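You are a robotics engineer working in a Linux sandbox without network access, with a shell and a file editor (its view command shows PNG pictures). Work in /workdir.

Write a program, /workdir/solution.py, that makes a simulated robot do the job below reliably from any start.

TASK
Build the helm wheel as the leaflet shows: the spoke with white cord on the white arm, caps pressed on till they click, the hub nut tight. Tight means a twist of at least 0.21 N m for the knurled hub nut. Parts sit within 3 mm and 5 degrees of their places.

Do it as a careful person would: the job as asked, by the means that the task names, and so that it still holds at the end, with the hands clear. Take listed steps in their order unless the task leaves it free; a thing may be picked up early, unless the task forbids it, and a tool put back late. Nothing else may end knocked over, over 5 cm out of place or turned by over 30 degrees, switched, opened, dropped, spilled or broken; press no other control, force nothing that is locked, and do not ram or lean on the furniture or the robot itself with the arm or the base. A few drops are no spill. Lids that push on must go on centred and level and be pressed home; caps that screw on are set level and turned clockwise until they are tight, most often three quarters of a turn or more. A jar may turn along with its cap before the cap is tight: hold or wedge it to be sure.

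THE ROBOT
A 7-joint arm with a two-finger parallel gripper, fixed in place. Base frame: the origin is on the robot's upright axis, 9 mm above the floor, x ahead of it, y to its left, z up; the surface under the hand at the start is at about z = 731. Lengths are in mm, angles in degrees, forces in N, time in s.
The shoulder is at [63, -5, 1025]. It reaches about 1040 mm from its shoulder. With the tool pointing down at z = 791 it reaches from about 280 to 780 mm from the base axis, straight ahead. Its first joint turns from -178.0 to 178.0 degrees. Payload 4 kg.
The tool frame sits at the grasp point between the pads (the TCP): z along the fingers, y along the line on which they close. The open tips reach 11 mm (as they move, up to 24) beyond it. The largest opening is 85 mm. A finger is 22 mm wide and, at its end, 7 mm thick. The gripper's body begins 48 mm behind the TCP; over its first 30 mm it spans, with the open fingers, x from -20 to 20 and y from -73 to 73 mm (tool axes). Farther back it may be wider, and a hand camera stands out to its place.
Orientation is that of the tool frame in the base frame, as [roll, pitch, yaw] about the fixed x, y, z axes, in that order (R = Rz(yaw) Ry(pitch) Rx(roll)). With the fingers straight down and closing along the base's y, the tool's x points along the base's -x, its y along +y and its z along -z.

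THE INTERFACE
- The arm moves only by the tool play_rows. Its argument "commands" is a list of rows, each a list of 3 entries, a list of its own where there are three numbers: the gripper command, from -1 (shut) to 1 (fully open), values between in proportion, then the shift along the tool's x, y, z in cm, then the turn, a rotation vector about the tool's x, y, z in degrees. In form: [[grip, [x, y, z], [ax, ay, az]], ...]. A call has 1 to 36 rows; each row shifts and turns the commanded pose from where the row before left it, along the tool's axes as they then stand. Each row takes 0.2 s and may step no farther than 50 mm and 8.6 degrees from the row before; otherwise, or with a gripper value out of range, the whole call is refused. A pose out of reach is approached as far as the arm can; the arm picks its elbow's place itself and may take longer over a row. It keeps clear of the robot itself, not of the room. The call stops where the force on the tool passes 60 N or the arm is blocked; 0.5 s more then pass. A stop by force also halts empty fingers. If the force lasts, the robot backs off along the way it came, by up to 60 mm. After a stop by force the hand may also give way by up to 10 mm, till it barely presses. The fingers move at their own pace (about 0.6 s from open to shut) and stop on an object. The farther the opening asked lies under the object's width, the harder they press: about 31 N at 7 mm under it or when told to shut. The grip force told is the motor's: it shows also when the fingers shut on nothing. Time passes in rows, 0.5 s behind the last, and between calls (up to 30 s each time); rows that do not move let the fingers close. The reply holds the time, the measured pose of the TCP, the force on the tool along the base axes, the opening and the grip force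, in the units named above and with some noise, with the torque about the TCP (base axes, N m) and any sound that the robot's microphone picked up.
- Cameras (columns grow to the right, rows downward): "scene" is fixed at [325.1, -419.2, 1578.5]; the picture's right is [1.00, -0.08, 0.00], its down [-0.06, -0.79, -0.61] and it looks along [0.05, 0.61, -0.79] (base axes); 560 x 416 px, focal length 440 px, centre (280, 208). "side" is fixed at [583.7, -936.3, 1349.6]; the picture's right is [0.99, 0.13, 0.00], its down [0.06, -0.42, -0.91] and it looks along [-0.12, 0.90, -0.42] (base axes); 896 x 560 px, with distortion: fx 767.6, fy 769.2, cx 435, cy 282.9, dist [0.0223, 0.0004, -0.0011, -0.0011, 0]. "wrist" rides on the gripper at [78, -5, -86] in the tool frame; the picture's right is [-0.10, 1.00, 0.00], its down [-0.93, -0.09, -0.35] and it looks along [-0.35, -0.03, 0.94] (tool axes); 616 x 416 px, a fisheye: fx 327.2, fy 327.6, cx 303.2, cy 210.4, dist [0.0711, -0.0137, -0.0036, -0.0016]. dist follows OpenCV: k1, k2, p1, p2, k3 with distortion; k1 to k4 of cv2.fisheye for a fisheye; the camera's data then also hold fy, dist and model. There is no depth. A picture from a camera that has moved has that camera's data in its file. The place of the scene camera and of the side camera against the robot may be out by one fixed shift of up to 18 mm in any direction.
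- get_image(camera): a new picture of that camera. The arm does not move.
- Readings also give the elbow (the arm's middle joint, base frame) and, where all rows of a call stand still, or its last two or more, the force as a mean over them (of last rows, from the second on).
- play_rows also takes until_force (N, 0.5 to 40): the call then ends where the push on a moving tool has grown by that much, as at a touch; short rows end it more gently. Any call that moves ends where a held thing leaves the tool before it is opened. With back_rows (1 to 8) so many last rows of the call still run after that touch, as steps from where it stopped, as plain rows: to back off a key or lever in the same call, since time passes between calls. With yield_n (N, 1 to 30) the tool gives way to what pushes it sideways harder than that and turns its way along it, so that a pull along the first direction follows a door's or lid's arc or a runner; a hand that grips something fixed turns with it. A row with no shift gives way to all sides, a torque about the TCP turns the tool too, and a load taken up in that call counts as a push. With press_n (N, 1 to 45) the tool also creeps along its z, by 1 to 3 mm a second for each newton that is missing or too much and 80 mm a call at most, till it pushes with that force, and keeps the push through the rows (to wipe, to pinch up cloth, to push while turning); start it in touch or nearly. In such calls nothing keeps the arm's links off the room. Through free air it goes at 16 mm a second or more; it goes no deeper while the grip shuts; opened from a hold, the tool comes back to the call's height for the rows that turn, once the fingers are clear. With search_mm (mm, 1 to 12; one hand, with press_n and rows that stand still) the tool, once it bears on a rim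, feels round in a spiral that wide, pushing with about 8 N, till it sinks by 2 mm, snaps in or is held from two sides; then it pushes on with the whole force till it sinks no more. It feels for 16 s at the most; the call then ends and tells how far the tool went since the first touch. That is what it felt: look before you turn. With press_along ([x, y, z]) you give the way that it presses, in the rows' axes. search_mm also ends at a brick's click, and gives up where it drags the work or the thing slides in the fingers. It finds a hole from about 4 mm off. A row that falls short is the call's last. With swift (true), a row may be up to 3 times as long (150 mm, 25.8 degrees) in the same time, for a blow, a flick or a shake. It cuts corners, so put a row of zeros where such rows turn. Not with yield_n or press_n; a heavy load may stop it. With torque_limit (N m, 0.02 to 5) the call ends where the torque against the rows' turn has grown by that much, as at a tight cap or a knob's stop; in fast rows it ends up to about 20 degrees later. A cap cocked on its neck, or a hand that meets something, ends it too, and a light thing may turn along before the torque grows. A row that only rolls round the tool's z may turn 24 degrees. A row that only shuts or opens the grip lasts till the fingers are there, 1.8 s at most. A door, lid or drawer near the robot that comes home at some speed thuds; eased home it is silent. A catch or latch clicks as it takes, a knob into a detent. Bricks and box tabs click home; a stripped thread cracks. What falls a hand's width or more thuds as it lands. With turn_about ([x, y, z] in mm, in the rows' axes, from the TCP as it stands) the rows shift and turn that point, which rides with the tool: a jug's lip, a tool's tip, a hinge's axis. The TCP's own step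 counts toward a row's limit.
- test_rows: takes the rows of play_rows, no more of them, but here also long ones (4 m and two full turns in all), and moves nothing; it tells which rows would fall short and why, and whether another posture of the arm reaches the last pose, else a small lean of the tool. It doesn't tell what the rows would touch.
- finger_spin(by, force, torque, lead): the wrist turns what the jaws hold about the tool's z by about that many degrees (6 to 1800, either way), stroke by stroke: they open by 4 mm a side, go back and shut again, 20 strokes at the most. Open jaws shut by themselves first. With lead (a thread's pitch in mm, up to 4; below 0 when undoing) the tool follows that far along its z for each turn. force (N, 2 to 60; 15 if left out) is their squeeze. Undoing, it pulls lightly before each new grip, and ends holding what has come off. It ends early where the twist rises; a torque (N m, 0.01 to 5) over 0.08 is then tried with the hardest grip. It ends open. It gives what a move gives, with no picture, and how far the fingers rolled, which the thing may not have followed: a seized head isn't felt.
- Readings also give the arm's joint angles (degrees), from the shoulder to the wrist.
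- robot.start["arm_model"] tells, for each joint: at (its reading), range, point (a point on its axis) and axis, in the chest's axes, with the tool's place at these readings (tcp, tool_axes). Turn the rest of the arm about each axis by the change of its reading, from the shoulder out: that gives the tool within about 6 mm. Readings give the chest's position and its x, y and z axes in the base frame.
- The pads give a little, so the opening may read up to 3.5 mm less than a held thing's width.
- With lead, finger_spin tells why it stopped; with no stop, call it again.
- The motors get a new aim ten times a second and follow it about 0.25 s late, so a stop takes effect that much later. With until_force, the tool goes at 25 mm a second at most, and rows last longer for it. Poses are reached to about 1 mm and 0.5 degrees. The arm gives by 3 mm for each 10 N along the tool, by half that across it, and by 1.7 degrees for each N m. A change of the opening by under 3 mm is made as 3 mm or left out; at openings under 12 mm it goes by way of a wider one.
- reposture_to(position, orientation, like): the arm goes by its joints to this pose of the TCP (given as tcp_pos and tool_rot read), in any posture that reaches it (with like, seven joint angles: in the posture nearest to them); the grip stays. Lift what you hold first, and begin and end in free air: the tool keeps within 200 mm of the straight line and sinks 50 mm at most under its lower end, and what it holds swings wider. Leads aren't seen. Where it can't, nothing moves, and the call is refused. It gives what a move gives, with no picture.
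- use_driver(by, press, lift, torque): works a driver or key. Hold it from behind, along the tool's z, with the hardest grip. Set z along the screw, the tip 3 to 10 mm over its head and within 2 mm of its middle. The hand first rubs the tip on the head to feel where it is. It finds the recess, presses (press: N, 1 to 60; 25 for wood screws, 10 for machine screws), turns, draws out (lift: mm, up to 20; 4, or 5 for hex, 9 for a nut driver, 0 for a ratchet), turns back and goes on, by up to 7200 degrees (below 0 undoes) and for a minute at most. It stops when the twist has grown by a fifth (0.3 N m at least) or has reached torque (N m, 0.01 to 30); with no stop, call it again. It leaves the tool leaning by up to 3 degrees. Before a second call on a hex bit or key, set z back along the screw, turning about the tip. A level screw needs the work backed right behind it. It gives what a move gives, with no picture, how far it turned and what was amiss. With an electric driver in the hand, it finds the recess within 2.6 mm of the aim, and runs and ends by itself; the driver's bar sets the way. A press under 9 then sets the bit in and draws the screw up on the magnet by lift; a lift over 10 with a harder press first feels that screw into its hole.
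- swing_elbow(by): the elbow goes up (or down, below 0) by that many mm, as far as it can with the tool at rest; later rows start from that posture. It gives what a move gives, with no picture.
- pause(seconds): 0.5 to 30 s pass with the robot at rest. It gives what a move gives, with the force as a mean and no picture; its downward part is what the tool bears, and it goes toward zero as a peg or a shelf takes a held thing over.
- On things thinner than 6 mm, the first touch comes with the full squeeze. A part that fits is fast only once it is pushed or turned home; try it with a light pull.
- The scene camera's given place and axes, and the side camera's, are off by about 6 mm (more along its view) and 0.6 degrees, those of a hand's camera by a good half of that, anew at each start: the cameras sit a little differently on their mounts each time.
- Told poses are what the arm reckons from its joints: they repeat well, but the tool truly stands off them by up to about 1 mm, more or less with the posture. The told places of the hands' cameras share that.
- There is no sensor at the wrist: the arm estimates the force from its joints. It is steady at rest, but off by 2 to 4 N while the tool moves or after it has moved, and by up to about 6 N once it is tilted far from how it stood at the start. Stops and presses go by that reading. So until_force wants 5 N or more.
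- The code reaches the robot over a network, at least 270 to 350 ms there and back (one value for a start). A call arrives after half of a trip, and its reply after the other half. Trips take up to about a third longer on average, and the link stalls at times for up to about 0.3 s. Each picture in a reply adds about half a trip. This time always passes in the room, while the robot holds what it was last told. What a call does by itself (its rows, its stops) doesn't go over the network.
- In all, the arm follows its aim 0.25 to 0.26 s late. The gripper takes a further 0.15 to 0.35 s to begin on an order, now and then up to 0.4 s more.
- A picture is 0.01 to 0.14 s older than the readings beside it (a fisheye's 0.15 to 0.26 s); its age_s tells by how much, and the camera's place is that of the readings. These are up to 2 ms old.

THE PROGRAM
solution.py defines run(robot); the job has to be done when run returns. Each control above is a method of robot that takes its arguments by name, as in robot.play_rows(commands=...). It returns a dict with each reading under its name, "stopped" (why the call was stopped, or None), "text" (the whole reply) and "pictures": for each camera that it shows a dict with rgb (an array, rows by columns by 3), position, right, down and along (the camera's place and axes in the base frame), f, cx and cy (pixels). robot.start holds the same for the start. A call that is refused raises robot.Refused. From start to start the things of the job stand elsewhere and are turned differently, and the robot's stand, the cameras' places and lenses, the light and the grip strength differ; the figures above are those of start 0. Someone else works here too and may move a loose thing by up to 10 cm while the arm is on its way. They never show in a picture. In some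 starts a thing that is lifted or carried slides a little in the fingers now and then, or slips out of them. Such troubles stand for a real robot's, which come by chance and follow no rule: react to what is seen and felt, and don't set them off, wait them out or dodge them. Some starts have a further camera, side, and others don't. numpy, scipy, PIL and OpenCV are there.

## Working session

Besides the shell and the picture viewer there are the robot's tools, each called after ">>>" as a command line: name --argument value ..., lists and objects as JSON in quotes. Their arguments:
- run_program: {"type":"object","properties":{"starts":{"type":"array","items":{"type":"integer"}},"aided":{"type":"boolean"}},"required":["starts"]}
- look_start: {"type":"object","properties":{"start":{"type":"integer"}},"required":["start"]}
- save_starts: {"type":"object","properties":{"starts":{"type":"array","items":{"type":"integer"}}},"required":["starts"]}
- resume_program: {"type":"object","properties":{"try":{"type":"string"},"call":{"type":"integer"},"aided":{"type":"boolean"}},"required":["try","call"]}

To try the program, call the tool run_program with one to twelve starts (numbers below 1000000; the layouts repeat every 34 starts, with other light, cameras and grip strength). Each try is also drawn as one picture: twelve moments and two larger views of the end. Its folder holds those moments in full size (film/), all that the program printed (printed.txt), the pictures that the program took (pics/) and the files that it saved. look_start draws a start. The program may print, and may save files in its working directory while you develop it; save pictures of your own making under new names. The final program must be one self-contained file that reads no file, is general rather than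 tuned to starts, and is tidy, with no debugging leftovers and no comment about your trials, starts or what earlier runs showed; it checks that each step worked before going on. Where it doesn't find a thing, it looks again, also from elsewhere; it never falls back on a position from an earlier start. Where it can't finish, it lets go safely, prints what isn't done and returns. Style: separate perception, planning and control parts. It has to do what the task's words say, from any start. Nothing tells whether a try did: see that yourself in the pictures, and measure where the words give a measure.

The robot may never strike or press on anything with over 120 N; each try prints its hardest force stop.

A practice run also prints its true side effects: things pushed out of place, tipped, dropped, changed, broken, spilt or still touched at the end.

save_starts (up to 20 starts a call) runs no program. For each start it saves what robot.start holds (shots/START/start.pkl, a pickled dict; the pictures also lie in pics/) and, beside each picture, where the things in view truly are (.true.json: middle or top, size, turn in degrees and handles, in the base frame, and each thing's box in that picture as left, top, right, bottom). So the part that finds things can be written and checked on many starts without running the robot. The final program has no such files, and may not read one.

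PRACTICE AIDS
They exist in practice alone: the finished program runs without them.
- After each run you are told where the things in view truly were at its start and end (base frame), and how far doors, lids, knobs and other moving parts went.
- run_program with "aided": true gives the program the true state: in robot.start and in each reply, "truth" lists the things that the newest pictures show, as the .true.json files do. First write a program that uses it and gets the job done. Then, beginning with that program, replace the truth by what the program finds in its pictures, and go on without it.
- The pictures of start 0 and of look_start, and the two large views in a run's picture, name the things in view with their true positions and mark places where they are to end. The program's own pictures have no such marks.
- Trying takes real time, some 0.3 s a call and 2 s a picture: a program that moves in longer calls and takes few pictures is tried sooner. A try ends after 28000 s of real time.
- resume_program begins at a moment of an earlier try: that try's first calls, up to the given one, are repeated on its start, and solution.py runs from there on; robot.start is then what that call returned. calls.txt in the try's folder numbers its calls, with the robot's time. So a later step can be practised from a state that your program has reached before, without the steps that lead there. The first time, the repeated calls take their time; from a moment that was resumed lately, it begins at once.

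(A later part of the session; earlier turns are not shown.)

```bash
cd /workdir && cat src/c_planning.py
```

```text
# ======================================================================================
# Planning
# ======================================================================================

@dataclass(eq=False)
class Slot:
    """A place on the wheel: a kind of part and its seat in the axes of the frame."""
    name: str
    kind: str
    seat: np.ndarray
    entry: float            # the height at which the part meets its pin
    king: bool = False
    filled: bool = False
    fastened: bool = False
    efforts: int = 0        # how often fastening it has been tried

    @property
    def rise(self):
        """How far over its seat the part meets its pin."""
        return self.entry - self.seat[2, 3]

    @property
    def done(self):
        return self.filled and (self.fastened or self.kind not in DOMED)

    @property
    def to_fasten(self):
        return self.filled and not self.done and self.efforts < (4 if self.kind == "cap" else 8)

    @property
    def slack(self):
        """How far over its seat a part may stand that is on its pin but not yet fastened."""
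        return 12.8 if self.kind == "nut" else 4.0

    def takes(self, part):
        return (part.kind, part.king) == (self.kind, self.king)

    def lodgings(self):
        """Poses in which the part may lodge if it falls here: astride its pins, or the nut on the plate."""
        if self.kind == "nut":
            return [self.seat @ pose(yaw=yaw) @ twist([28, 0, -7, 0, 18, 0]) for yaw in range(0, 360, 20)]
        return [raised(self.seat, share * self.rise) for share in (0.4, 0.9) if self.kind != "cap"]


def leaflet_slots():
    """The wheel's slots in the order of the leaflet."""
    deck = BASE_THICK + WOOD_THICK
    arms = [pose(yaw=60 * k) for k in range(6)]
    slots = [Slot(f"spoke {k}" if k else "king spoke", "spoke", arm @ pose(PIN_CIRCLE, 0, BASE_THICK),
                  OUTER_PIN_TOP, king=k == 0) for k, arm in enumerate(arms)]
    slots += [Slot(f"rim piece {k}", "rim", arm @ pose(yaw=30) @ pose(PIN_CIRCLE, 0, BASE_THICK, -90), PIN_TOP)
              for k, arm in enumerate(arms, 1)]
    slots += [Slot(f"cap {k}", "cap", arm @ pose(PIN_CIRCLE, 0, deck), OUTER_PIN_TOP)
              for k, arm in enumerate(arms, 1)]
    return slots + [Slot("hub plate", "plate", pose(z=deck), STUD_TOP),
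                    Slot("hub nut", "nut", pose(z=deck + SHAPES["plate"].top), STUD_TOP)]


def hand_boxes(gap):
    """The hand as boxes (low corner, high corner) in the tool's axes, the two pads first."""
    half, tip = gap / 2, fingertip(gap)
    finger = np.array([((-11, half, tip - 38), (11, half + 7.5, tip)),
                       ((-7.5, half, tip - 50), (7.5, half + 11.5, tip - 6)),
                       ((-20, 0, -90), (20, half + 32, tip - 38))])
    body = [((-47, -47, -360), (47, 47, -80)), ((35, -25, -125), (105, 20, -76)),
            ((-68, -30, -125), (-35, 30, -74)), ((30, -48, -185), (88, 48, -135))]
    return np.r_[np.stack([finger, np.sort(finger * (1, -1, 1), axis=1)], 1).reshape(-1, 2, 3), body]


def lowest(place, boxes):
    """The height of the lowest corner of some boxes."""
    return place[2, 3] + (boxes * place[2, :3]).min(1).sum(1).min()


def pointing_down(position, yaw, pitch=0.0, roll=0.0):
    """A tool pose: the camera lies toward `yaw`, and a pitch points the fingers that way too."""
    return pose(*position, yaw) @ twist([0, 0, 0, 180 + roll, 0, 0]) @ twist([0, 0, 0, 0, pitch, 0])


def count_near(poses, tool, distance):
    """How many of the poses lie within so many mm and degrees of a tool pose."""
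    return sum(np.linalg.norm(untwist(inverse(other) @ tool)) < distance for other in poses)


class Reach:
    """The arm's main lengths, and tool poses as polar coordinates round its first joint."""

    def __init__(self, start):
        model = start["arm_model"]
        points = np.array(model["point"] + [model["tcp"]]) @ start["chest axes"] + start["chest position"]
        self.shoulder = np.r_[points[0, :2], points[1, 2]]
        self.upper, self.fore, self.hand = np.linalg.norm(np.diff(points[1::2], axis=0), axis=1)
        self.missed = []        # tool poses that the arm did not get to

    def azimuth(self, point):
        return heading(point[:2] - self.shoulder[:2])

    def radius(self, points):
        return np.linalg.norm(points[..., :2] - self.shoulder[:2], axis=-1)

    def at(self, radius, azimuth, height):
        return np.r_[self.shoulder[:2], height] + radius * direction(azimuth)

    def polar(self, tool):
        """Radius, azimuth, height, the wrist's turn, pitch and roll."""
        azimuth = self.azimuth(tool[:3, 3])
        axes = (inverse(pointing_down((0, 0, 0), azimuth)) @ tool)[:3, :3]
        turn, roll, pitch = Rotation.from_matrix(axes).as_euler("ZXY", degrees=True)
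        return np.array([self.radius(tool[:3, 3]), azimuth, tool[2, 3], -turn, pitch, roll])

    def tool(self, polar):
        return pointing_down(self.at(*polar[:3]), polar[1] + polar[3], *polar[4:])

    def links(self, tool):
        """The lines to the wrist from the shoulder and from the raised elbow."""
        span = tool[:3, 3] - self.hand * tool[:3, 2] - self.shoulder
        along = (self.upper ** 2 - self.fore ** 2 + span @ span) / (2 * np.linalg.norm(span))
        upward = unit(UP - span * span[2] / (span @ span))
        return span, span - along * unit(span) - np.sqrt(max(self.upper ** 2 - along ** 2, 0)) * upward

    def turn(self, tool):
        return abs(self.polar(tool)[3])

    def winding(self, tool):
        """How far the last joint is wound at this pose; a leaning hand may add to the wrist's turn."""
        turn = self.polar(tool)[3]
        return max(abs(turn), abs(turn + wrap(heading(self.links(tool)[1] @ tool[:3, :3]) - turn)))

    def allows(self, tool, spare=0.0):
        """Whether the arm can take this pose, elbow up and wrist bent, with `spare` mm of stretch left."""
        span, forearm = self.links(tool)
        least_bend = angle_between(span, tool[:3, 2]) - angle_between(span, forearm)
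        return (245 + spare < np.linalg.norm(span) < self.upper + self.fore - 12 - spare
                and least_bend > 8 + spare / 2 and angle_between(forearm, tool[:3, 2]) < 112 - spare / 4)

    def works_at(self, tool, spare=0.0):
        """Whether the arm can come down to this pose."""
        return (self.allows(tool, spare) and self.allows(raised(tool, 50), spare) and self.winding(tool) < 170
                and count_near(self.missed, tool, 60) < 2)


class Obstacles:
    """Points that the hand has to keep clear of."""

    def __init__(self, things):
        self.points = np.concatenate([np.zeros((0, 3))] + [thing.hull for thing in things])
        self.margin = np.concatenate([np.zeros(0)] + [
            np.full(len(HULLS[thing.kind]), 6.0 * (thing.kind == "leaflet")) for thing in things])

    def clearance(self, place, boxes):
        high = self.points[:, 2] > lowest(place, boxes) - 26
        points, margin = apply(inverse(place), self.points[high]), self.margin[high]
        near = ((points > boxes.min((0, 1)) - 26) & (points < boxes.max((0, 1)) + 26)).all(1)
        outside = np.maximum(boxes[:, :1] - points[near], points[near] - boxes[:, 1:]).clip(0)
        return float((np.linalg.norm(outside, axis=-1) - margin[near]).min(initial=20.0))


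GRIP_WIDTH = {"spoke": 20.0, "rim": 30.0, "cap": 15.8, "plate": 29.0, "nut": 31.5}
GRIP_SINK = {"spoke": 6.0, "rim": 6.0, "cap": 2.5, "plate": 3.5, "nut": 4.0}    # the tips under the spot
GRIP_SPOTS = {"spoke": [pose(x, 0, 10) for x in (0, -84)],
              "rim": [pose(y=-PIN_CIRCLE) @ pose(yaw=a) @ pose(0, PIN_CIRCLE, 10) for a in (0, -15, 15)],
              "cap": [pose(z=5)], "plate": [pose(z=11)], "nut": [pose(z=7)]}
BULGE_WIDTH = 18.0          # of a spoke's turned neck and handle
STEEPEST_LEAN = 56.0        # of the hand with its tips on the table
DRAG_GIVE = 4.5             # how far the wheel lags behind the hand that slides it
DETOUR = 70.0               # what it costs to set a part down and take it anew


@dataclass
class Grasp:
    part: Part
    tool: np.ndarray
    held: np.ndarray        # the part's pose in the tool's axes once the fingers are shut
    width: float
    opening: float
    cost: float = 0.0
    slot: Slot = None       # where the part can go straight away, held like this
    seat: np.ndarray = None     # the pose that it then gets, in the axes of the frame


def leans(part):
    """Ways to set the hand to a part, the easiest first: effort, pitch, roll, skew and offset."""
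    rolls = (-14, -7, 0, 7, 14) if part.kind in WOODEN else [0]
    skews = (-20, -10, 0, 10, 20) if part.kind in WOODEN or within(part.tilt, 45, 150) else [0]
    offsets = (-5, 0, 5) if part.kind == "cap" else [0]
    return sorted((abs(pitch) + 3 * abs(roll) + 2 * abs(skew) + 3 * abs(offset), pitch, roll, skew, offset)
                  for pitch, roll, skew, offset in product(range(-40, 41, 8), rolls, skews, offsets))


def holds(part):
    """Where a part may be held: a spot, which of its axes lies across the part, and the width there."""
    spots, top = GRIP_SPOTS[part.kind], SHAPES[part.kind].top
    ways = [(spot, 1, GRIP_WIDTH[part.kind]) for spot in spots]
    if part.kind in WOODEN:
        ways += [(spot, 2, top) for spot in spots]
    if part.kind == "spoke":
        ways += [(pose(x, 0, top / 2), axis, BULGE_WIDTH) for x in (-51, 59) for axis in (1, 2)]
    elif part.kind == "nut" and part.tipped:
        ways.append((pose(z=top / 2), 2, top))
    return ways


def pinch_axes(part):
    """Axes for pinching a part, y across it and z downward; its pose in them, its width, and if it is a makeshift."""
    wooden = part.kind in WOODEN
    for (spot, axis, width), sign in product(holds(part), (-1, 1)):
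        for yaw in [0] if wooden or axis == 2 else range(0, 180, 15):
            place = part.place @ pose(yaw=yaw)
            axes = place @ spot
            across = sign * axes[:3, axis]
            if abs(across[2]) < (0.72 if wooden else 0.13):
                down = unit(across * across[2] - UP)
                axes[:3, :3] = np.c_[np.cross(across, down), across, down]
                yield axes, inverse(axes) @ place, width, spot is not GRIP_SPOTS[part.kind][0]


def pinch(part, axes, held, width, lean, table):
    """The grasp in these axes; the shutting fingers turn the part by the roll and the skew."""
    pitch, roll, skew, offset = lean
    sink = GRIP_SINK[part.kind]
    if part.tipped and part.kind in WOODEN:
        sink = 4.0 if width == BULGE_WIDTH else -2.0
    elif part.tipped:
        sink, offset = 5.0 + abs(pitch) / 20, offset + 3.0
    hand = twist([0, 0, 0, 0, pitch, 0]) @ pose(np.clip(pitch / 4 + offset, -7, 7))
    reached = -lowest(pointing_down((0, 0, 0), 0) @ hand, hand_boxes(width)[:2])
    hand = hand @ pose(z=(sink - reached) / hand[2, 2])
    tool = axes @ pose(yaw=skew) @ twist([0, 0, 0, roll, 0, 0]) @ hand
    opening = width + 4 + 0.5 * abs(skew) + 0.3 * abs(roll)
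    back = max(table + 1.2 - lowest(tool, hand_boxes(opening + 6)), 0) / -tool[2, 2]
    return Grasp(part, tool @ pose(z=-back), pose(z=back) @ inverse(hand) @ held, width, opening, back ** 2)


def righting(held):
    """The turn of an upright hand that brings a held part as nearly upright as it may on the table."""
    axis = unit(np.cross(held[:3, 2], -UP)) if held[2, 2] < 0.7 else np.array([0, 1.0, 0])
    most = STEEPEST_LEAN if axis[1] > -0.5 else 40.0
    return twist([0, 0, 0, *min(angle_between(held[:3, 2], -UP), most) * axis])


def release_pose(load, gap):
    """The tool pose that sets a held part down at the origin."""
    tool = pointing_down((0, 0, 0), 0) @ righting(load.place)
    body = apply(tool, load.hull)
    return pose(*-body.mean(0)[:2], -min(body[:, 2].min(), lowest(tool, hand_boxes(gap)))) @ tool


def way_in(slot, goal, seat):
    """The tool poses that lower a part on its pins; a rim piece comes in between the spokes from outside."""
    heights = np.r_[np.arange(slot.rise + 5, slot.rise - 3, -1.2), np.arange(slot.rise - 4, -5, -2.5)]
    outward = seat[:3, 1] * (slot.kind == "rim")
    return [pose(*height * UP + np.interp(height - slot.rise, (-1, 2.3), (0, 2.2)) * outward) @ goal
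            for height in heights]


class Bench:
    """What is known of the table, and the plans that follow from it."""

    def __init__(self, reach):
        self.reach, self.slots, self.loose = reach, leaflet_slots(), []
        self.frame = self.leaflet = self.tint = self.top = None
        self.shunned = []       # tool poses at which a grasp failed

    @property
    def table(self):
        return self.frame[2, 3]

    def seated(self, slot):
        return Part(slot.kind, self.frame @ slot.seat)

    def wheel(self):
        return [Part("frame", self.frame)] + [self.seated(slot) for slot in self.slots if slot.filled]

    def wheel_shape(self, but=None):
        shape = SHAPES["frame"]
        for slot in self.slots:
            if slot.filled and slot is not but:
                shape = shape.joined(SHAPES[slot.kind], slot.seat)
        return shape

    def screens(self, but=None):
        return [(self.wheel_shape(but), self.frame)]

    def obstacles(self, but=None):
        things = self.wheel() + [Part("leaflet", self.leaflet)] + self.loose
        return Obstacles([thing for thing in things if thing.place is not None and thing is not but])

    def free_cells(self, chart, margin):
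        """The cells of a map that lie on the table and clear of all that is known."""
        return (self.top.inset(chart.points) > 0) & ~chart.under(self.wheel() + self.loose, margin)

    def empty(self, kind):
        return [slot for slot in self.slots if slot.kind == kind and not slot.filled]

    def open_slots(self):
        """The empty slots of the first step of the leaflet that has any."""
        empty = [slot for slot in self.slots if not slot.filled]
        return [slot for slot in empty if empty[0].takes(slot)]

    def missing(self, kind):
        """How many parts of a kind the wheel needs beyond the known ones."""
        return max(len(self.empty(kind)) - sum(part.kind == kind for part in self.loose), 0)

    def lies_flat(self, part):
        return part.tilt < 2.5 and part.place[2, 3] < self.table + 2

    def perched(self, part):
        return part.body[:, 2].max() > self.table + 3 + max(SHAPES[part.kind].top, GRIP_WIDTH[part.kind] * part.tipped)

    # ---- making room -----------------------------------------------------------------

    def lying_within(self, points, margin):
        """The loose parts that, seen from above, come this near to the points."""
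        tree = cKDTree(points[:, :2])
        return [part for part in self.loose if tree.query(part.hull[:, :2])[0].min() < margin]

    def in_the_way(self, slot):
        """The loose parts that lie where this slot's part or the fingers have to go."""
        seated = self.seated(slot)
        fingers = [(x, y * (GRIP_WIDTH[slot.kind] / 2 + 10), 0) for x in (-10, 0, 10) for y in (-1, 1)]
        near = self.lying_within(np.r_[seated.hull, apply(seated.place, fingers)], 6)
        return [part for part in near if part.hull[:, 2].max() > seated.place[2, 3] + 2]

    def has_room(self, frame, margin):
        """Whether the wheel can be finished there: within reach, its handles off the leaflet."""
        tips = [apply(inverse(self.leaflet) @ frame @ slot.seat, (HANDLE[-1][0], 0, 0))
                for slot in self.slots if slot.kind == "spoke" and (margin or not slot.filled)]
        return (all(y < -2 - margin or abs(x) > SHEET_WIDTH / 2 + 25 + margin for x, y, _ in tips)
                and all(self.reach.allows(pointing_down((frame @ slot.seat)[:3, 3] + height * UP, 0), margin)
                        for slot in self.slots if not slot.filled for height in (25, 80)))

    def may_shift(self, shift, margin):
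        moved = pose(*shift) @ self.frame
        inset = [self.top.inset(frame[:3, 3]) for frame in (self.frame, moved)]
        return inset[1] > min(inset[0] - 12, 130) and self.has_room(moved, margin)

    def swept_by(self, shift):
        wheel = np.concatenate([thing.hull for thing in self.wheel()])
        return self.lying_within(np.concatenate([wheel + share * shift for share in (0.3, 0.6, 1)]), 6)

    def frame_shift(self):
        """The least shift that gives the wheel room, or None if it has room."""
        if self.has_room(self.frame, 0):
            return None
        options = []
        for way in direction(np.arange(0, 360, 15.0)):
            for length in range(10, 160, 4):
                if self.may_shift(length * way, 7):
                    cost = length + 10 * len(self.swept_by(length * way)) + 30 * (length > 45)
                    options.append((cost, *length * way))
                    break
        return np.array(min(options)[1:]) if options else None

    def shifts_from(self, part):
        """Shifts of the wheel that leave more room round a part, the most rewarding first."""
        wheel = cKDTree(np.concatenate([thing.body for thing in self.wheel()])[:, :2])

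        def room(shift):
            return min(wheel.query((part.hull - shift)[:, :2])[0].min(), 22)

        now, options = room(0), []
        for way in direction(np.arange(0, 360, 10.0)):
            for length in (3, 6, *range(10, 80, 5)):
                then = room(length * way)
                if then < min(now - 1, 1.5):
                    break
                options.append((then - now - length / 15, *length * way))
        return [np.array(shift) for reward, *shift in sorted(options, reverse=True) if reward > 0.5]

    def freeing_shift(self, slot):
        """A shift of the wheel away from a part for this slot that lies against it, or None.

        Where the wheel can't go that way, it first pushes the part the other way.
        """
        for part in self.loose:
            if slot.takes(part) and part.body[:, 2].min() < self.table + 3:
                shifts = self.shifts_from(part)
                for shift in shifts + [-25 * unit(best) for best in shifts[:1]]:
                    if self.may_shift(shift, 2) and set(self.swept_by(shift)) <= {part}:
                        return shift + DRAG_GIVE * unit(shift)
        return None

    # ---- what goes where -------------------------------------------------------------

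    def seatings(self, slot, held):
        """The ways of seating a part held like this: their cost and the part's pose in the frame's axes."""
        obstacles, boxes = self.obstacles(), hand_boxes(GRIP_WIDTH[slot.kind] + 7)
        for yaw in [0] if slot.kind in WOODEN else range(0, 360, 30):
            seat = slot.seat @ pose(yaw=yaw)
            tool = self.frame @ seat @ inverse(held)
            if self.reach.works_at(tool) and obstacles.clearance(tool, boxes) > 0.3:
                inward = tool[:2, 0] @ (self.frame - tool)[:2, 3] / PIN_CIRCLE
                yield self.reach.turn(tool) / 25 + 5 * (1 - inward), seat

    def best_grasp(self, part, slots, upright=False):
        """The best way to take a part, if it can be, straight to one of these slots; or None."""
        obstacles, ways, best = self.obstacles(but=part), list(pinch_axes(part)), None
        for (effort, *lean), (axes, held, width, makeshift) in product(leans(part)[:1 if upright else None], ways):
            if best and best.cost < effort:
                break
            grasp = pinch(part, axes, held, width, lean, self.table)
            if grasp.cost > 64 or not self.reach.works_at(grasp.tool, 5):
                continue
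            boxes = hand_boxes(grasp.opening)
            room = min(obstacles.clearance(grasp.tool @ pose(z=-back), boxes) for back in (0, 5, 10)) - 1
            failures = count_near(self.shunned, grasp.tool, 20)
            if room < 0.6 + failures:
                continue
            grasp.opening += min(room, 10)
            grasp.cost += (effort + 30 * makeshift + self.reach.turn(grasp.tool) / 40 + 30 / room
                           + 40 * failures + 20 * (1 - part.score))
            if best is None or grasp.cost < best.cost:
                self.follow_through(grasp, [] if part.kind == "nut" and (makeshift or any(lean)) else slots)
                best = grasp if best is None or grasp.cost < best.cost else best
        return best

    def follow_through(self, grasp, slots):
        """Adds to a grasp what comes after it: the slot that it suits, or setting the part down."""
        part, ends = grasp.part, [(DETOUR, None, None)]
        if self.lies_flat(part):
            ends += [(cost, slot, seat) for slot in slots if slot.takes(part)
                     for cost, seat in self.seatings(slot, grasp.held)]
        else:
            tilt_left = angle_between((righting(grasp.held) @ grasp.held)[:3, 2], -UP)
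            ends = [(np.interp(tilt_left, (35, 45, 180), (0, 50, 200)), None, None)]
        cost, grasp.slot, grasp.seat = min(ends, key=lambda end: end[0])
        grasp.cost += cost

    def next_grasp(self, slots):
        """The grasp that does most for these empty slots: a part for one, or what is in the way."""
        blockers = {slot: self.in_the_way(slot) for slot in slots}
        clear = [slot for slot in slots if not blockers[slot]]
        wanted = [part for part in self.loose if slots[0].takes(part)]
        perched = [part for part in self.loose if self.perched(part)]
        neighbours = [other for part in wanted for other in self.lying_within(part.hull, 18) if other not in wanted]
        for parts in (perched, wanted if clear else [], sum(blockers.values(), []), neighbours):
            grasp = self.easiest_of(parts, clear)
            if grasp:
                return grasp
        return None

    def easiest_of(self, parts, slots=()):
        def nearest_slots(part):
            return sorted(slots, key=lambda slot: apart(self.seated(slot).place[:, 3], part.place[:, 3]))[:2]

        grasps = [self.best_grasp(part, nearest_slots(part)) for part in parts]
        return min(filter(None, grasps), key=lambda grasp: grasp.cost, default=None)

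    def resting_pose(self, load, now, gap, slots):
        """The tool pose that sets a held part down where it is easy to take again, or None."""
        obstacles, release = self.obstacles(), release_pose(load, gap)
        shift = self.frame_shift()
        wheel = np.concatenate([self.seated(slot).hull for slot in self.slots])
        taken = cKDTree(np.r_[obstacles.points, wheel, wheel + (0 if shift is None else shift)][:, :2])
        spots = self.top.spots()
        spots = spots[within(self.reach.radius(spots), 280, 760)
                      & (np.linalg.norm(spots - self.frame[:2, 3], axis=1) > 150)]
        options = []
        for yaw in range(0, 360, 20):
            body = spots[:, None] + apply(pose(yaw=yaw) @ release, load.hull[::7])[:, :2]
            room = np.minimum(taken.query(body, distance_upper_bound=70)[0], 0.6 * self.top.inset(body)).min(1)
            cost = (np.linalg.norm(spots - now[:2, 3], axis=1) + 12000 / room.clip(1, 70)
                    + abs(wrap(yaw - yaw_of(now))))
            options += [(c, *spot, yaw) for c, spot in zip(cost[room > 10], spots[room > 10])]
        slots, fallback = [slot for slot in slots if slot.takes(load)], None
        for _, x, y, yaw in sorted(options):
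            tool = pose(x, y, self.table, yaw) @ release
            if not self.reach.works_at(tool, 10) or obstacles.clearance(tool, hand_boxes(gap + 10)) < 5:
                continue
            part = replace(load, place=tool @ load.place)
            again = self.best_grasp(part, slots, upright=True)
            if -tool[2, 2] < 0.7 or again and (again.cost < DETOUR or not slots):
                return tool
            fallback = tool if fallback is None else fallback
        return fallback

    def poke_pose(self, point, gap):
        """The upright tool pose with the finger tips at a point and the most room."""
        obstacles, azimuth = self.obstacles(), self.reach.azimuth(point)
        tools = [pointing_down(point + fingertip(gap) * UP, azimuth + turn) for turn in (0, 60, -60, 120, -120)]
        return max(tools, key=lambda tool: obstacles.clearance(tool, hand_boxes(gap)[4:]))

    def viewpoints(self, point):
        """Tool poses from which the hand camera sees the table round a point from nearby."""
        obstacles, radius, azimuth = self.obstacles(), self.reach.radius(point), self.reach.azimuth(point)
        for ahead, aside in ((-110, -70), (-110, 70), (20, 70), (20, -70)):
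            distance = np.clip(np.clip(radius, 310, 780) + ahead + np.interp(radius, (350, 560), (25, 0)), 235, 800)
            bearing = azimuth + np.degrees(aside / distance)
            for height in range(125, 330, 25):
                tool = pointing_down(self.reach.at(distance - 0.6 * (height - 125), bearing, self.table + height),
                                     bearing, np.interp(distance, (250, 450), (0, 20)))
                if self.reach.allows(tool) and obstacles.clearance(tool, hand_boxes(85)) > 15:
                    yield tool
                    break

    # ---- ways ------------------------------------------------------------------------

    def route(self, start, wrist, goal, gap, load):
        """Tool poses that lead round the arm's base and clear of everything, or None.

        `wrist` is the reading of the last joint, which tells the way to unwind it.
        """
        obstacles = self.obstacles()
        floor = -np.inf if self.frame is None else self.table
        bodies = [(np.eye(4), hand_boxes(gap))]
        if load:
            bodies.append((load.place, np.array([[HULLS[load.kind].min(0), HULLS[load.kind].max(0)]])))

        def room(tool):
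            return min(min(obstacles.clearance(tool @ place, boxes), lowest(tool @ place, boxes) - floor)
                       for place, boxes in bodies)

        end_room = [room(end) - 0.5 for end in (start, goal)]

        def free(tool):
            gone = [np.linalg.norm((tool - end)[:2, 3]) + 100 * abs(tool - end)[:3, :3].max() for end in (start, goal)]
            needed = min(8, *(spare + 0.2 * way for spare, way in zip(end_room, gone)))
            return min(gone) < 1 or (self.reach.allows(tool, -4) and room(tool) >= needed)

        outset = self.reach.polar(start)
        outset[3] = wrist + wrap(outset[3] - wrist)
        for corners in self.courses(outset, self.reach.polar(goal), load):
            tools = []
            for tool in self.along(corners):
                if not free(tool):
                    break
                tools.append(tool)
            else:
                return tools
        return None

    def courses(self, start, goal, load):
        """Corners of ways between two polar poses, the short, low and safe ones first."""
        chance, count = np.random.default_rng(0), 1500
        corners = start + np.array([0, 0, 1 / 3, 2 / 3, 1, 1])[:, None] * (goal - start) + np.zeros((count, 1, 1))
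        boldness = chance.random((count, 1, 1)) * (np.arange(count) >= 12)[:, None, None]
        corners[:, 2:4] += boldness * chance.uniform(-1, 1, (count, 2, 6)) * (
            abs(goal - start) / 2 + [260, 25, 0, 50, 0, 0])
        lift = np.r_[0:96:8, chance.choice([0, 0, 0, 10, 10, 25, 50, 100, 200], count - 12)]
        corners[:, 1:5, 2] = np.maximum(corners[:, 1:5, 2], min(start[2], goal[2]) + lift[:, None])
        corners[:, 2:4, 3] = corners[:, 2:4, 3].clip(-170, 170)
        steps = np.concatenate([np.linspace(corners[:, k], corners[:, k + 1], 10) for k in (1, 2, 3)])
        points = self.reach.shoulder + steps[..., :1] * direction(steps[..., 1])
        length = np.linalg.norm(np.diff(points, axis=0), axis=-1) + abs(np.diff(steps[..., 3], axis=0))
        cost = (length * (1 + (self.hazard(points[1:], load) if load else 0))).sum(0) + lift * (15 if load else 2)
        return corners[np.argsort(cost + 30 * boldness.ravel())]

    def hazard(self, points, load):
        """How badly a part would land if it fell at these points."""
        spread = 45 if load.kind in WOODEN else 25
        wheel = (140 + spread - np.linalg.norm(points[..., :2] - self.frame[:2, 3], axis=-1)) / spread
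        others = 1 - cKDTree(self.obstacles().points[:, :2]).query(points[..., :2])[0] / spread
        edge = 1 - self.top.inset(points) / 70
        return 6 * wheel.clip(0, 1) + 2 * others.clip(0, 1) + 12 * edge.clip(0, 1)

    def along(self, corners):
        """The tool poses, one a row, along the legs between polar corners."""
        for start, goal in zip(corners, corners[1:]):
            change = abs(goal - start)
            length = np.linalg.norm([change[0], np.radians(change[1]) * max(start[0], goal[0]), change[2]])
            count = int(np.ceil(max(length / 20, (change[1] + change[3:].sum()) / 5) - 1e-6))
            for polar in np.linspace(start, goal, count + 1)[1:]:
                yield self.reach.tool(polar)
            if count:
                yield self.reach.tool(goal)
```

```bash
cd /workdir && cat src/e_task.py
```

```text
# ======================================================================================
# The job
# ======================================================================================

NOMINAL_TABLE = 735.0
SURVEY_HEIGHT = 320.0
KINDS = ("plate", "rim", "spoke", "nut", "cap")     # the larger ones first
TIGHT, FIRM = 0.26, 0.42    # N m: the twist that counts as tight, and the one tried after it


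class Builder:
    def __init__(self, robot):
        self.robot, self.arm, self.reach = robot, Arm(robot), Reach(robot.start)
        self.bench = Bench(self.reach)
        self.load = None        # the part in the fingers, with its pose in the tool's axes
        self.doubts = []        # points round which things have to be looked at again
        self.wheel_lost = False

    # ---- getting about ---------------------------------------------------------------

    def travel(self, goal, opening=None):
        arm = self.arm
        if opening is not None and not self.load:
            arm.opening = opening
        tools = self.bench.route(arm.aim, arm.joints[6], goal, max(arm.gap, arm.opening), self.load)
        self.reach.missed.append(goal)
        if tools is None:
            raise Setback("no free way leads there")
        arm.follow(tools)
        self.reach.missed.pop()
        arm.raise_elbow()
        self.check_load()

    def overview(self, radius, azimuth, table):
        """A picture from high over the table."""
        pitch = np.interp(radius, [400, 640], [15, 22])
        self.travel(pointing_down(self.reach.at(radius, azimuth, table + SURVEY_HEIGHT), azimuth, pitch), 85)
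        return self.arm.look()

    def overview_of(self, point, table):
        radius = np.clip(self.reach.radius(point) - 50, 350, 640)
        return self.overview(radius, self.reach.azimuth(point), table)

    def close_views(self, point):
        views = []
        for tool in self.bench.viewpoints(point):
            self.travel(tool, 85)
            views.append(self.arm.look())
        return views if len(views) > 1 else views + [self.overview_of(point, self.bench.table)]

    # ---- finding things --------------------------------------------------------------

    def find_frame(self):
        start = self.robot.start
        hints = [spot_frame([View(picture)], start["tcp_pos"], 700, NOMINAL_TABLE)[:2]
                 for picture in start["pictures"].values()]
        spots = [place[:3, 3] for place, _ in sorted(hints, key=lambda hint: -hint[1])]
        spots += [self.reach.at(radius, azimuth, 0) for radius in (420, 640)
                  for azimuth in (0, 30, -30, 60, -60, 90, -90)]
        self.arm.move(raised(self.arm.aim, max(NOMINAL_TABLE + SURVEY_HEIGHT - self.arm.aim[2, 3], 0)))
        for spot in spots:
            for _ in range(2):
                view = self.overview_of(spot, NOMINAL_TABLE)
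                guess, score, _ = spot_frame([view], spot, 350, NOMINAL_TABLE)
                fit = fit_shape(SHAPES["frame"], guess, [view], (15, 15, 30, 0, 0, 4), (6, 6, 25, 0, 0, 0))
                if fit.quality > 0.55 and fit.count > 400:
                    return fit.place
                if score < 0.4:
                    break
                spot = guess[:3, 3]
        raise Setback("the wheel frame was not found")

    def calibrate_on(self, frame):
        """Looks at the frame from all round, which tells its pose and the camera's true mount."""
        azimuth, views, sightings = self.reach.azimuth(frame[:3, 3]), [], []
        for ahead, aside, height, turn, pitch, roll in (
                (0, 0, 170, 0, 0, 0), (0, -40, 110, 90, 0, 0), (20, 0, 110, 150, 0, 0),
                (30, 0, 120, 0, 22, 0), (-40, 30, 130, 0, 0, 20), (-40, -30, 130, 0, 0, -20),
                (0, 30, 110, -100, 0, 0)):
            position = apply(pose(*frame[:3, 3], azimuth), (ahead, aside, height))
            tool = pointing_down(position, azimuth + turn, pitch, roll)
            if not self.reach.allows(tool):
                continue
            self.travel(tool)
            view, leeway = self.arm.look(), (9, 9, 9, 2, 2, 3)
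            fit = fit_shape(SHAPES["frame"], frame, [view], leeway, (9, 9, 6, 0, 0, 0))
            fit = fit_shape(SHAPES["frame"], fit.place, [view], leeway)
            if fit.quality < 0.55:
                raise Setback("the wheel frame has moved")
            views.append(view)
            sightings.append(inverse(view.camera) @ fit.place)
            frame = calibrate(self.arm.mount, views, sightings, frame)
        white, _, self.bench.tint = spot_frame(views, frame[:3, 3], 150, frame[2, 3])
        self.bench.frame = frame @ pose(yaw=60 * round((yaw_of(white) - yaw_of(frame)) / 60))

    def survey(self):
        """Looks over the whole table for the leaflet and the parts; returns the points that need a closer look."""
        bench, middle = self.bench, self.bench.frame[:3, 3]
        azimuth = self.reach.azimuth(middle)
        self.overview_of(middle, bench.table)
        stations = [(400, turn) for turn in range(-70, 71, 28)] + [(640, turn) for turn in range(66, -67, -22)]
        views = [self.overview(radius, azimuth + turn, bench.table) for radius, turn in stations]
        if bench.leaflet is None:
            bench.leaflet = spot_leaflet(views, middle, bench.tint)
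        if bench.leaflet is None:
            raise Setback("the leaflet was not found")
        chart = TableMap(views, middle, 800, bench.table + 11, bench.leaflet)
        if bench.top is None:
            bench.top = TableTop(chart, bench.tint)
        bench.loose = []
        self.take_inventory(views, chart, close=False)
        missing = [kind for kind in KINDS if bench.missing(kind)]
        return ([part.place[:3, 3] for part in bench.loose if part.score < 0.72]
                + [patch for kind in missing for patch in stray_patches(kind, chart, bench)[:3]]
                + [middle] * bool(missing))

    def search(self):
        """Takes stock afresh: of the whole table, then from nearby of the parts that come next."""
        bench = self.bench
        self.reach.missed.clear()
        points = self.survey()
        points += [part.place[:3, 3] for slot in bench.open_slots()[:1] for part in bench.loose
                   if part.kind == slot.kind]
        for point in points:
            if all(apart(point, other) > 70 for other in self.doubts):
                self.doubts.append(point)

    def look_around(self, point):
        """Looks afresh at what lies round a point."""
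        bench, views = self.bench, self.close_views(point)
        if apart(point, bench.frame[:3, 3]) < 230:
            self.find_wheel(views)
        elif wheel_has_moved(views, bench):
            self.find_wheel(self.close_views(bench.frame[:3, 3]))
        bench.loose = [part for part in bench.loose if apart(part.place[:3, 3], point) > 130]
        self.take_inventory(views, TableMap(views, point, 250, bench.table + 11, bench.leaflet), close=True)
        for kind in KINDS:
            if bench.missing(kind):
                self.find_fallen(kind, views, point)

    def take_inventory(self, views, chart, close):
        """Finds the missing parts that lie on the table."""
        for kind in KINDS:
            if self.bench.missing(kind):
                self.bench.loose += spot_parts(kind, views, chart, self.bench, close)[:self.bench.missing(kind)]

    def find_fallen(self, kind, views, point):
        """Finds a part that has fallen on its pins or on top of something."""
        bench = self.bench
        slots = [slot for slot in bench.open_slots() if slot.kind == kind
                 and apart(bench.seated(slot).place[:3, 3], point) < 160]
        for slot in slots:
            height = None if slot.efforts else height_in_slot(slot, views, bench)
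            if height is not None and -7 < height - slot.slack < 3 * (kind in DOMED):
                slot.filled = True
                return
        part = Traces(kind, views, point, bench).find(
            [bench.frame @ lodging for slot in slots for lodging in slot.lodgings()
             if apart(bench.seated(slot).place[:3, 3], point) < 70])
        if part:
            bench.loose.append(part)

    def fit_wheel(self, views, screens=()):
        """The wheel as these views show it; the pose that is kept follows it as it creeps."""
        bench = self.bench
        fit = fit_shape(bench.wheel_shape(), bench.frame, views, (1.5, 1.5, 0.5, 0.07, 0.07, 0.7),
                        (2.5, 2.5, 0, 0, 0, 1.2), screens)
        self.wheel_lost = fit.quality < 0.5
        if self.wheel_lost:
            raise Setback("the wheel has moved")
        x, y, _, _, _, yaw = untwist(inverse(bench.frame) @ fit.place) * min(fit.count / 2000, 1)
        bench.frame = bench.frame @ pose(x, y, 0, yaw)
        return fit.place

    def find_wheel(self, views):
        """Finds the wheel again after it may have been moved."""
        bench, shape = self.bench, self.bench.wheel_shape()

        def fit_from(guess):
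            return fit_shape(shape, guess, views, (9, 9, 0, 0, 0, 4), (12, 12, 0, 0, 0, 5))

        fit = fit_from(bench.frame)
        if fit.quality < 0.55:
            x, y, _ = spot_frame(views, bench.frame[:3, 3], 300, bench.table)[0][:3, 3]
            fits = [fit_from(pose(x, y, bench.table, yaw_of(bench.frame) + turn)) for turn in range(-60, 61, 8)]
            fit = max(fits, key=lambda f: f.quality - abs(wrap(yaw_of(f.place) - yaw_of(bench.frame))) / 3000)
        if fit.quality > 0.5:
            bench.frame, self.wheel_lost = fit.place, False

    def height_of(self, slot):
        """Takes a picture and tells how far over its seat a slot's part is, or None."""
        view = self.arm.look()
        self.fit_wheel([view])
        return height_in_slot(slot, [view], self.bench)

    # ---- handling --------------------------------------------------------------------

    def check_load(self):
        if self.load and self.arm.gap < 12:
            kind, self.load = self.load.kind, None
            raise Setback(f"the {kind} slipped out")

    def pick(self, grasp):
        arm, bench, part = self.arm, self.bench, grasp.part
        self.travel(grasp.tool @ pose(z=-45), grasp.opening)
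        fit = settle(part.kind, part.place, [arm.look()], screens=bench.screens())
        if fit.quality < 0.5:
            raise Setback(f"the {part.kind} does not lie as it did")
        tool, part.place = fit.place @ inverse(part.place) @ grasp.tool, fit.place
        arm.move(tool @ pose(z=-28))
        bench.shunned.append(tool)
        if arm.feel_to(tool) and (inverse(tool) @ arm.tool)[2, 3] < -2:
            raise Setback("the fingers met something")
        arm.grip(0)
        if abs(arm.gap - grasp.width) > 3:
            self.let_go()
            raise Setback(f"the fingers missed the {part.kind}")
        bench.shunned.pop()
        bench.loose.remove(part)
        x, _, z = (inverse(arm.tool) @ tool)[:3, 3]
        self.load = replace(part, place=pose(x, 0, z) @ grasp.held)
        arm.move(raised(arm.aim, 30))

    def let_go(self):
        """Opens the fingers, the lower one staying where it is, and draws them back."""
        arm, slope = self.arm, self.arm.aim[2, 1]
        arm.opening, self.load = min(arm.gap + 7, 85), None
        arm.play([arm.aim, arm.aim @ pose(y=3.5 * np.sign(slope) * (abs(slope) > 0.5))])
        arm.grip(arm.opening)
        arm.move(arm.aim @ pose(z=-15), step=4)
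        arm.move(raised(arm.aim @ pose(z=-10), 25))

    def set_down(self):
        arm, bench, load = self.arm, self.bench, self.load
        tool = bench.resting_pose(load, arm.aim, arm.gap, bench.open_slots())
        if tool is None:
            raise Setback("there is no room on the table")
        self.travel(raised(tool, 30))
        arm.feel_to(raised(tool, -1), step=3)
        self.doubts.append((tool @ load.place)[:3, 3])
        self.let_go()

    def seat(self, slot, seat):
        """Puts the held part on its pins."""
        arm, bench, clicks = self.arm, self.bench, self.arm.clicks
        self.travel(raised(bench.frame @ seat @ inverse(self.load.place), slot.rise + 10))
        if not any(self.lower_into(slot, seat, feel_round) for feel_round in (False, True, True)):
            raise Setback(f"the {slot.name} does not go on")
        slot.filled, slot.efforts = True, 0
        slot.fastened = slot.kind == "cap" and arm.clicks > clicks
        if slot.kind == "nut":
            self.load = None
            arm.spin(600, TIGHT)
        self.let_go()
        if slot.kind != "nut" and not self.shows_seated(slot, self.height_of(slot)):
            slot.filled = False
            raise Setback(f"the {slot.name} is not seen in its place")

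    @staticmethod
    def shows_seated(slot, height):
        return height is not None and height < slot.slack + 3 * (slot.kind in DOMED)

    def lower_into(self, slot, seat, feel_round):
        """Lines the held part up by a picture and lowers it; if it doesn't go on, lifts it again."""
        arm, load, view = self.arm, self.load, self.arm.look()
        self.check_load()
        held = fit_held(load.kind, view.tool @ load.place, view).place
        load.place = inverse(view.tool) @ held
        frame = self.fit_wheel([view], [(SHAPES[load.kind], held)])
        goal = raised(frame, self.bench.table - frame[2, 3]) @ seat @ inverse(load.place)
        first, *way = way_in(slot, goal, frame @ seat)
        arm.move(first)
        arm.feel_along(way, force=10)
        self.check_load()
        height = (arm.tool - goal)[2, 3]
        if feel_round and height > slot.slack:
            height = (arm.feel_for_hole() - goal)[2, 3]
            self.check_load()
        if height > slot.slack:
            arm.move(raised(arm.aim, (goal - arm.aim)[2, 3] + slot.rise + 10))
        return height <= slot.slack

    def press_cap(self, slot):
        """Presses a cap home with the shut finger tips, more briskly each time."""
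        arm, clicks = self.arm, self.arm.clicks
        tool = self.bench.poke_pose(apply(self.bench.seated(slot).place, SHAPES["cap"].top * UP), 0)
        self.travel(raised(tool, 25), 0)
        arm.grip(0)
        arm.move(raised(tool, 6))
        arm.feel_to(raised(tool, -32), force=40, step=min(1.5 + 1.75 * slot.efforts, 5))
        slot.efforts += 1
        slot.fastened = arm.clicks > clicks
        slot.filled = slot.fastened or -4.5 < (arm.tool - tool)[2, 3] < 6.5
        arm.move(raised(tool, 30))
        if not slot.filled:
            raise Setback(f"the {slot.name} is not felt on its pin")

    def tighten_nut(self, slot):
        """Takes the nut by its knurl and screws it on; once it is tight, gives it a firmer twist."""
        arm, bench, width = self.arm, self.bench, GRIP_WIDTH["nut"]
        grip = inverse(bench.frame) @ bench.poke_pose(bench.seated(slot).place[:3, 3], width)
        self.travel(raised(bench.frame @ grip, 50), width + 12)
        height = self.height_of(slot)
        tool = raised(bench.frame @ grip, 5 if height is None else max(height, 1))
        arm.move(raised(tool, 30))
        arm.feel_to(tool)
        arm.grip(0)
        slot.efforts += 1
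        if abs(arm.gap - width) > 2:
            slot.filled = False
            self.let_go()
            raise Setback("the nut is not on the stud")
        if arm.spin(1800, TIGHT) and (height is None or height < 4):
            arm.spin(300, FIRM)
            slot.fastened = True
        self.let_go()

    def shift_wheel(self, shift):
        """Slides the wheel over the table by its stud."""
        arm, bench = self.arm, self.bench
        tool = bench.poke_pose(apply(bench.frame, (30 if bench.empty("plate") else 42) * UP), STUD_WIDTH)
        self.travel(raised(tool, 45), 30)
        self.fit_wheel([arm.look()])
        if arm.feel_to(tool) and (arm.tool - tool)[2, 3] > 3:
            raise Setback("the fingers met something")
        arm.grip(0)
        blocked = arm.feel_to(pose(*shift) @ tool, force=25, step=3)
        bench.frame = pose(*(arm.tool - tool)[:2, 3]) @ bench.frame
        self.let_go()
        if blocked:
            raise Setback("the wheel does not slide")
        self.doubts.append(bench.frame[:3, 3])

    def back_off(self):
        """After a setback: notes where it happened and gets the hand into free air, in a good posture."""
        arm = self.arm
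        arm.rest()
        if self.load and arm.gap < 12:
            self.load = None
        if arm.tool[2, 3] < NOMINAL_TABLE + 140:
            self.doubts = [point for point in self.doubts if apart(point, arm.tool[:3, 3]) > 50]
            self.doubts.append(apply(arm.tool, 25 * UP))
            arm.move(raised(arm.aim @ pose(z=-10), 20))
        _, azimuth, height = self.reach.polar(arm.tool)[:3]
        if arm.contorted:
            safe = pointing_down(self.reach.at(450, azimuth, NOMINAL_TABLE + SURVEY_HEIGHT + 30), azimuth)
            arm.play(arm.line(raised(arm.aim, safe[2, 3] - height), 15))
            arm.reposture(safe, azimuth)

    # ---- the steps -------------------------------------------------------------------

    def advance(self):
        """Does the next thing that the wheel needs; tells whether it could."""
        bench = self.bench
        unfastened = [slot for slot in bench.slots if slot.to_fasten]
        if bench.frame is None:
            self.calibrate_on(self.find_frame())
        elif bench.top is None:
            self.doubts = self.survey()
        elif self.wheel_lost:
            self.find_wheel(self.close_views(bench.frame[:3, 3]))
            self.wheel_lost = False
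        elif self.load:
            self.set_down()
        elif self.doubts:
            self.look_around(self.doubts.pop(0))
        elif unfastened:
            (self.press_cap if unfastened[0].kind == "cap" else self.tighten_nut)(unfastened[0])
        else:
            return self.fetch(bench.open_slots())
        return True

    def fetch(self, slots):
        """Brings a part to one of these slots, or clears the way for that; tells whether it could."""
        bench, shift = self.bench, self.bench.frame_shift()
        if shift is None:
            grasp = bench.next_grasp(slots)
            shift = None if grasp else bench.freeing_shift(slots[0])
        else:
            grasp = bench.easiest_of(bench.swept_by(shift))
        if grasp:
            self.pick(grasp)
            if grasp.slot:
                self.seat(grasp.slot, grasp.seat)
        elif shift is not None:
            self.shift_wheel(shift)
        return bool(grasp) or shift is not None

    def inspect(self):
        """Looks the wheel over; returns the slots that do not show their part home."""
        bench = self.bench
        views = self.close_views(bench.frame[:3, 3])
        self.find_wheel(views)
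        heights = {slot: height_in_slot(slot, views, bench) for slot in bench.slots}
        return [slot for slot, height in heights.items() if height is None or height > 3]

    def build(self):
        """Works through the leaflet till all is done or nothing has helped for a long while."""
        bench, steps, setbacks, searches, best = self.bench, 0, 0, 0, 0
        while (bench.open_slots() or any(slot.to_fasten for slot in bench.slots)) and steps < 70 and searches < 4:
            try:
                if (setbacks > 4 and bench.top and not self.load) or not self.advance():
                    setbacks, searches = 0, searches + 1
                    self.search()
            except Setback as setback:
                print(f"setback: {setback}")
                setbacks += 1
                with suppress(Setback):
                    self.back_off()
            filled, steps = sum(slot.filled for slot in bench.slots), steps + 1
            if filled > best:
                best, steps, setbacks, searches = filled, 0, 0, 0

    def finish(self):
        """Empties the hand, checks the wheel, draws the hand back and says what is left undone."""
        arm, bench = self.arm, self.bench
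        undone = [slot for slot in bench.slots if not slot.done]
        with suppress(Setback):
            if self.load:
                self.set_down()
        with suppress(Setback):
            if self.load:
                arm.feel_to(raised(arm.aim, bench.table - arm.aim[2, 3]))
                self.let_go()
            if bench.top:
                undone += [slot for slot in self.inspect() if slot.done]
        with suppress(Setback):
            arm.move(raised(arm.aim, max(NOMINAL_TABLE + 200 - arm.aim[2, 3], 0)))
        print("not done: " + ", ".join(slot.name for slot in undone) if undone else "the wheel is built")


def run(robot):
    builder = Builder(robot)
    builder.build()
    builder.finish()
```

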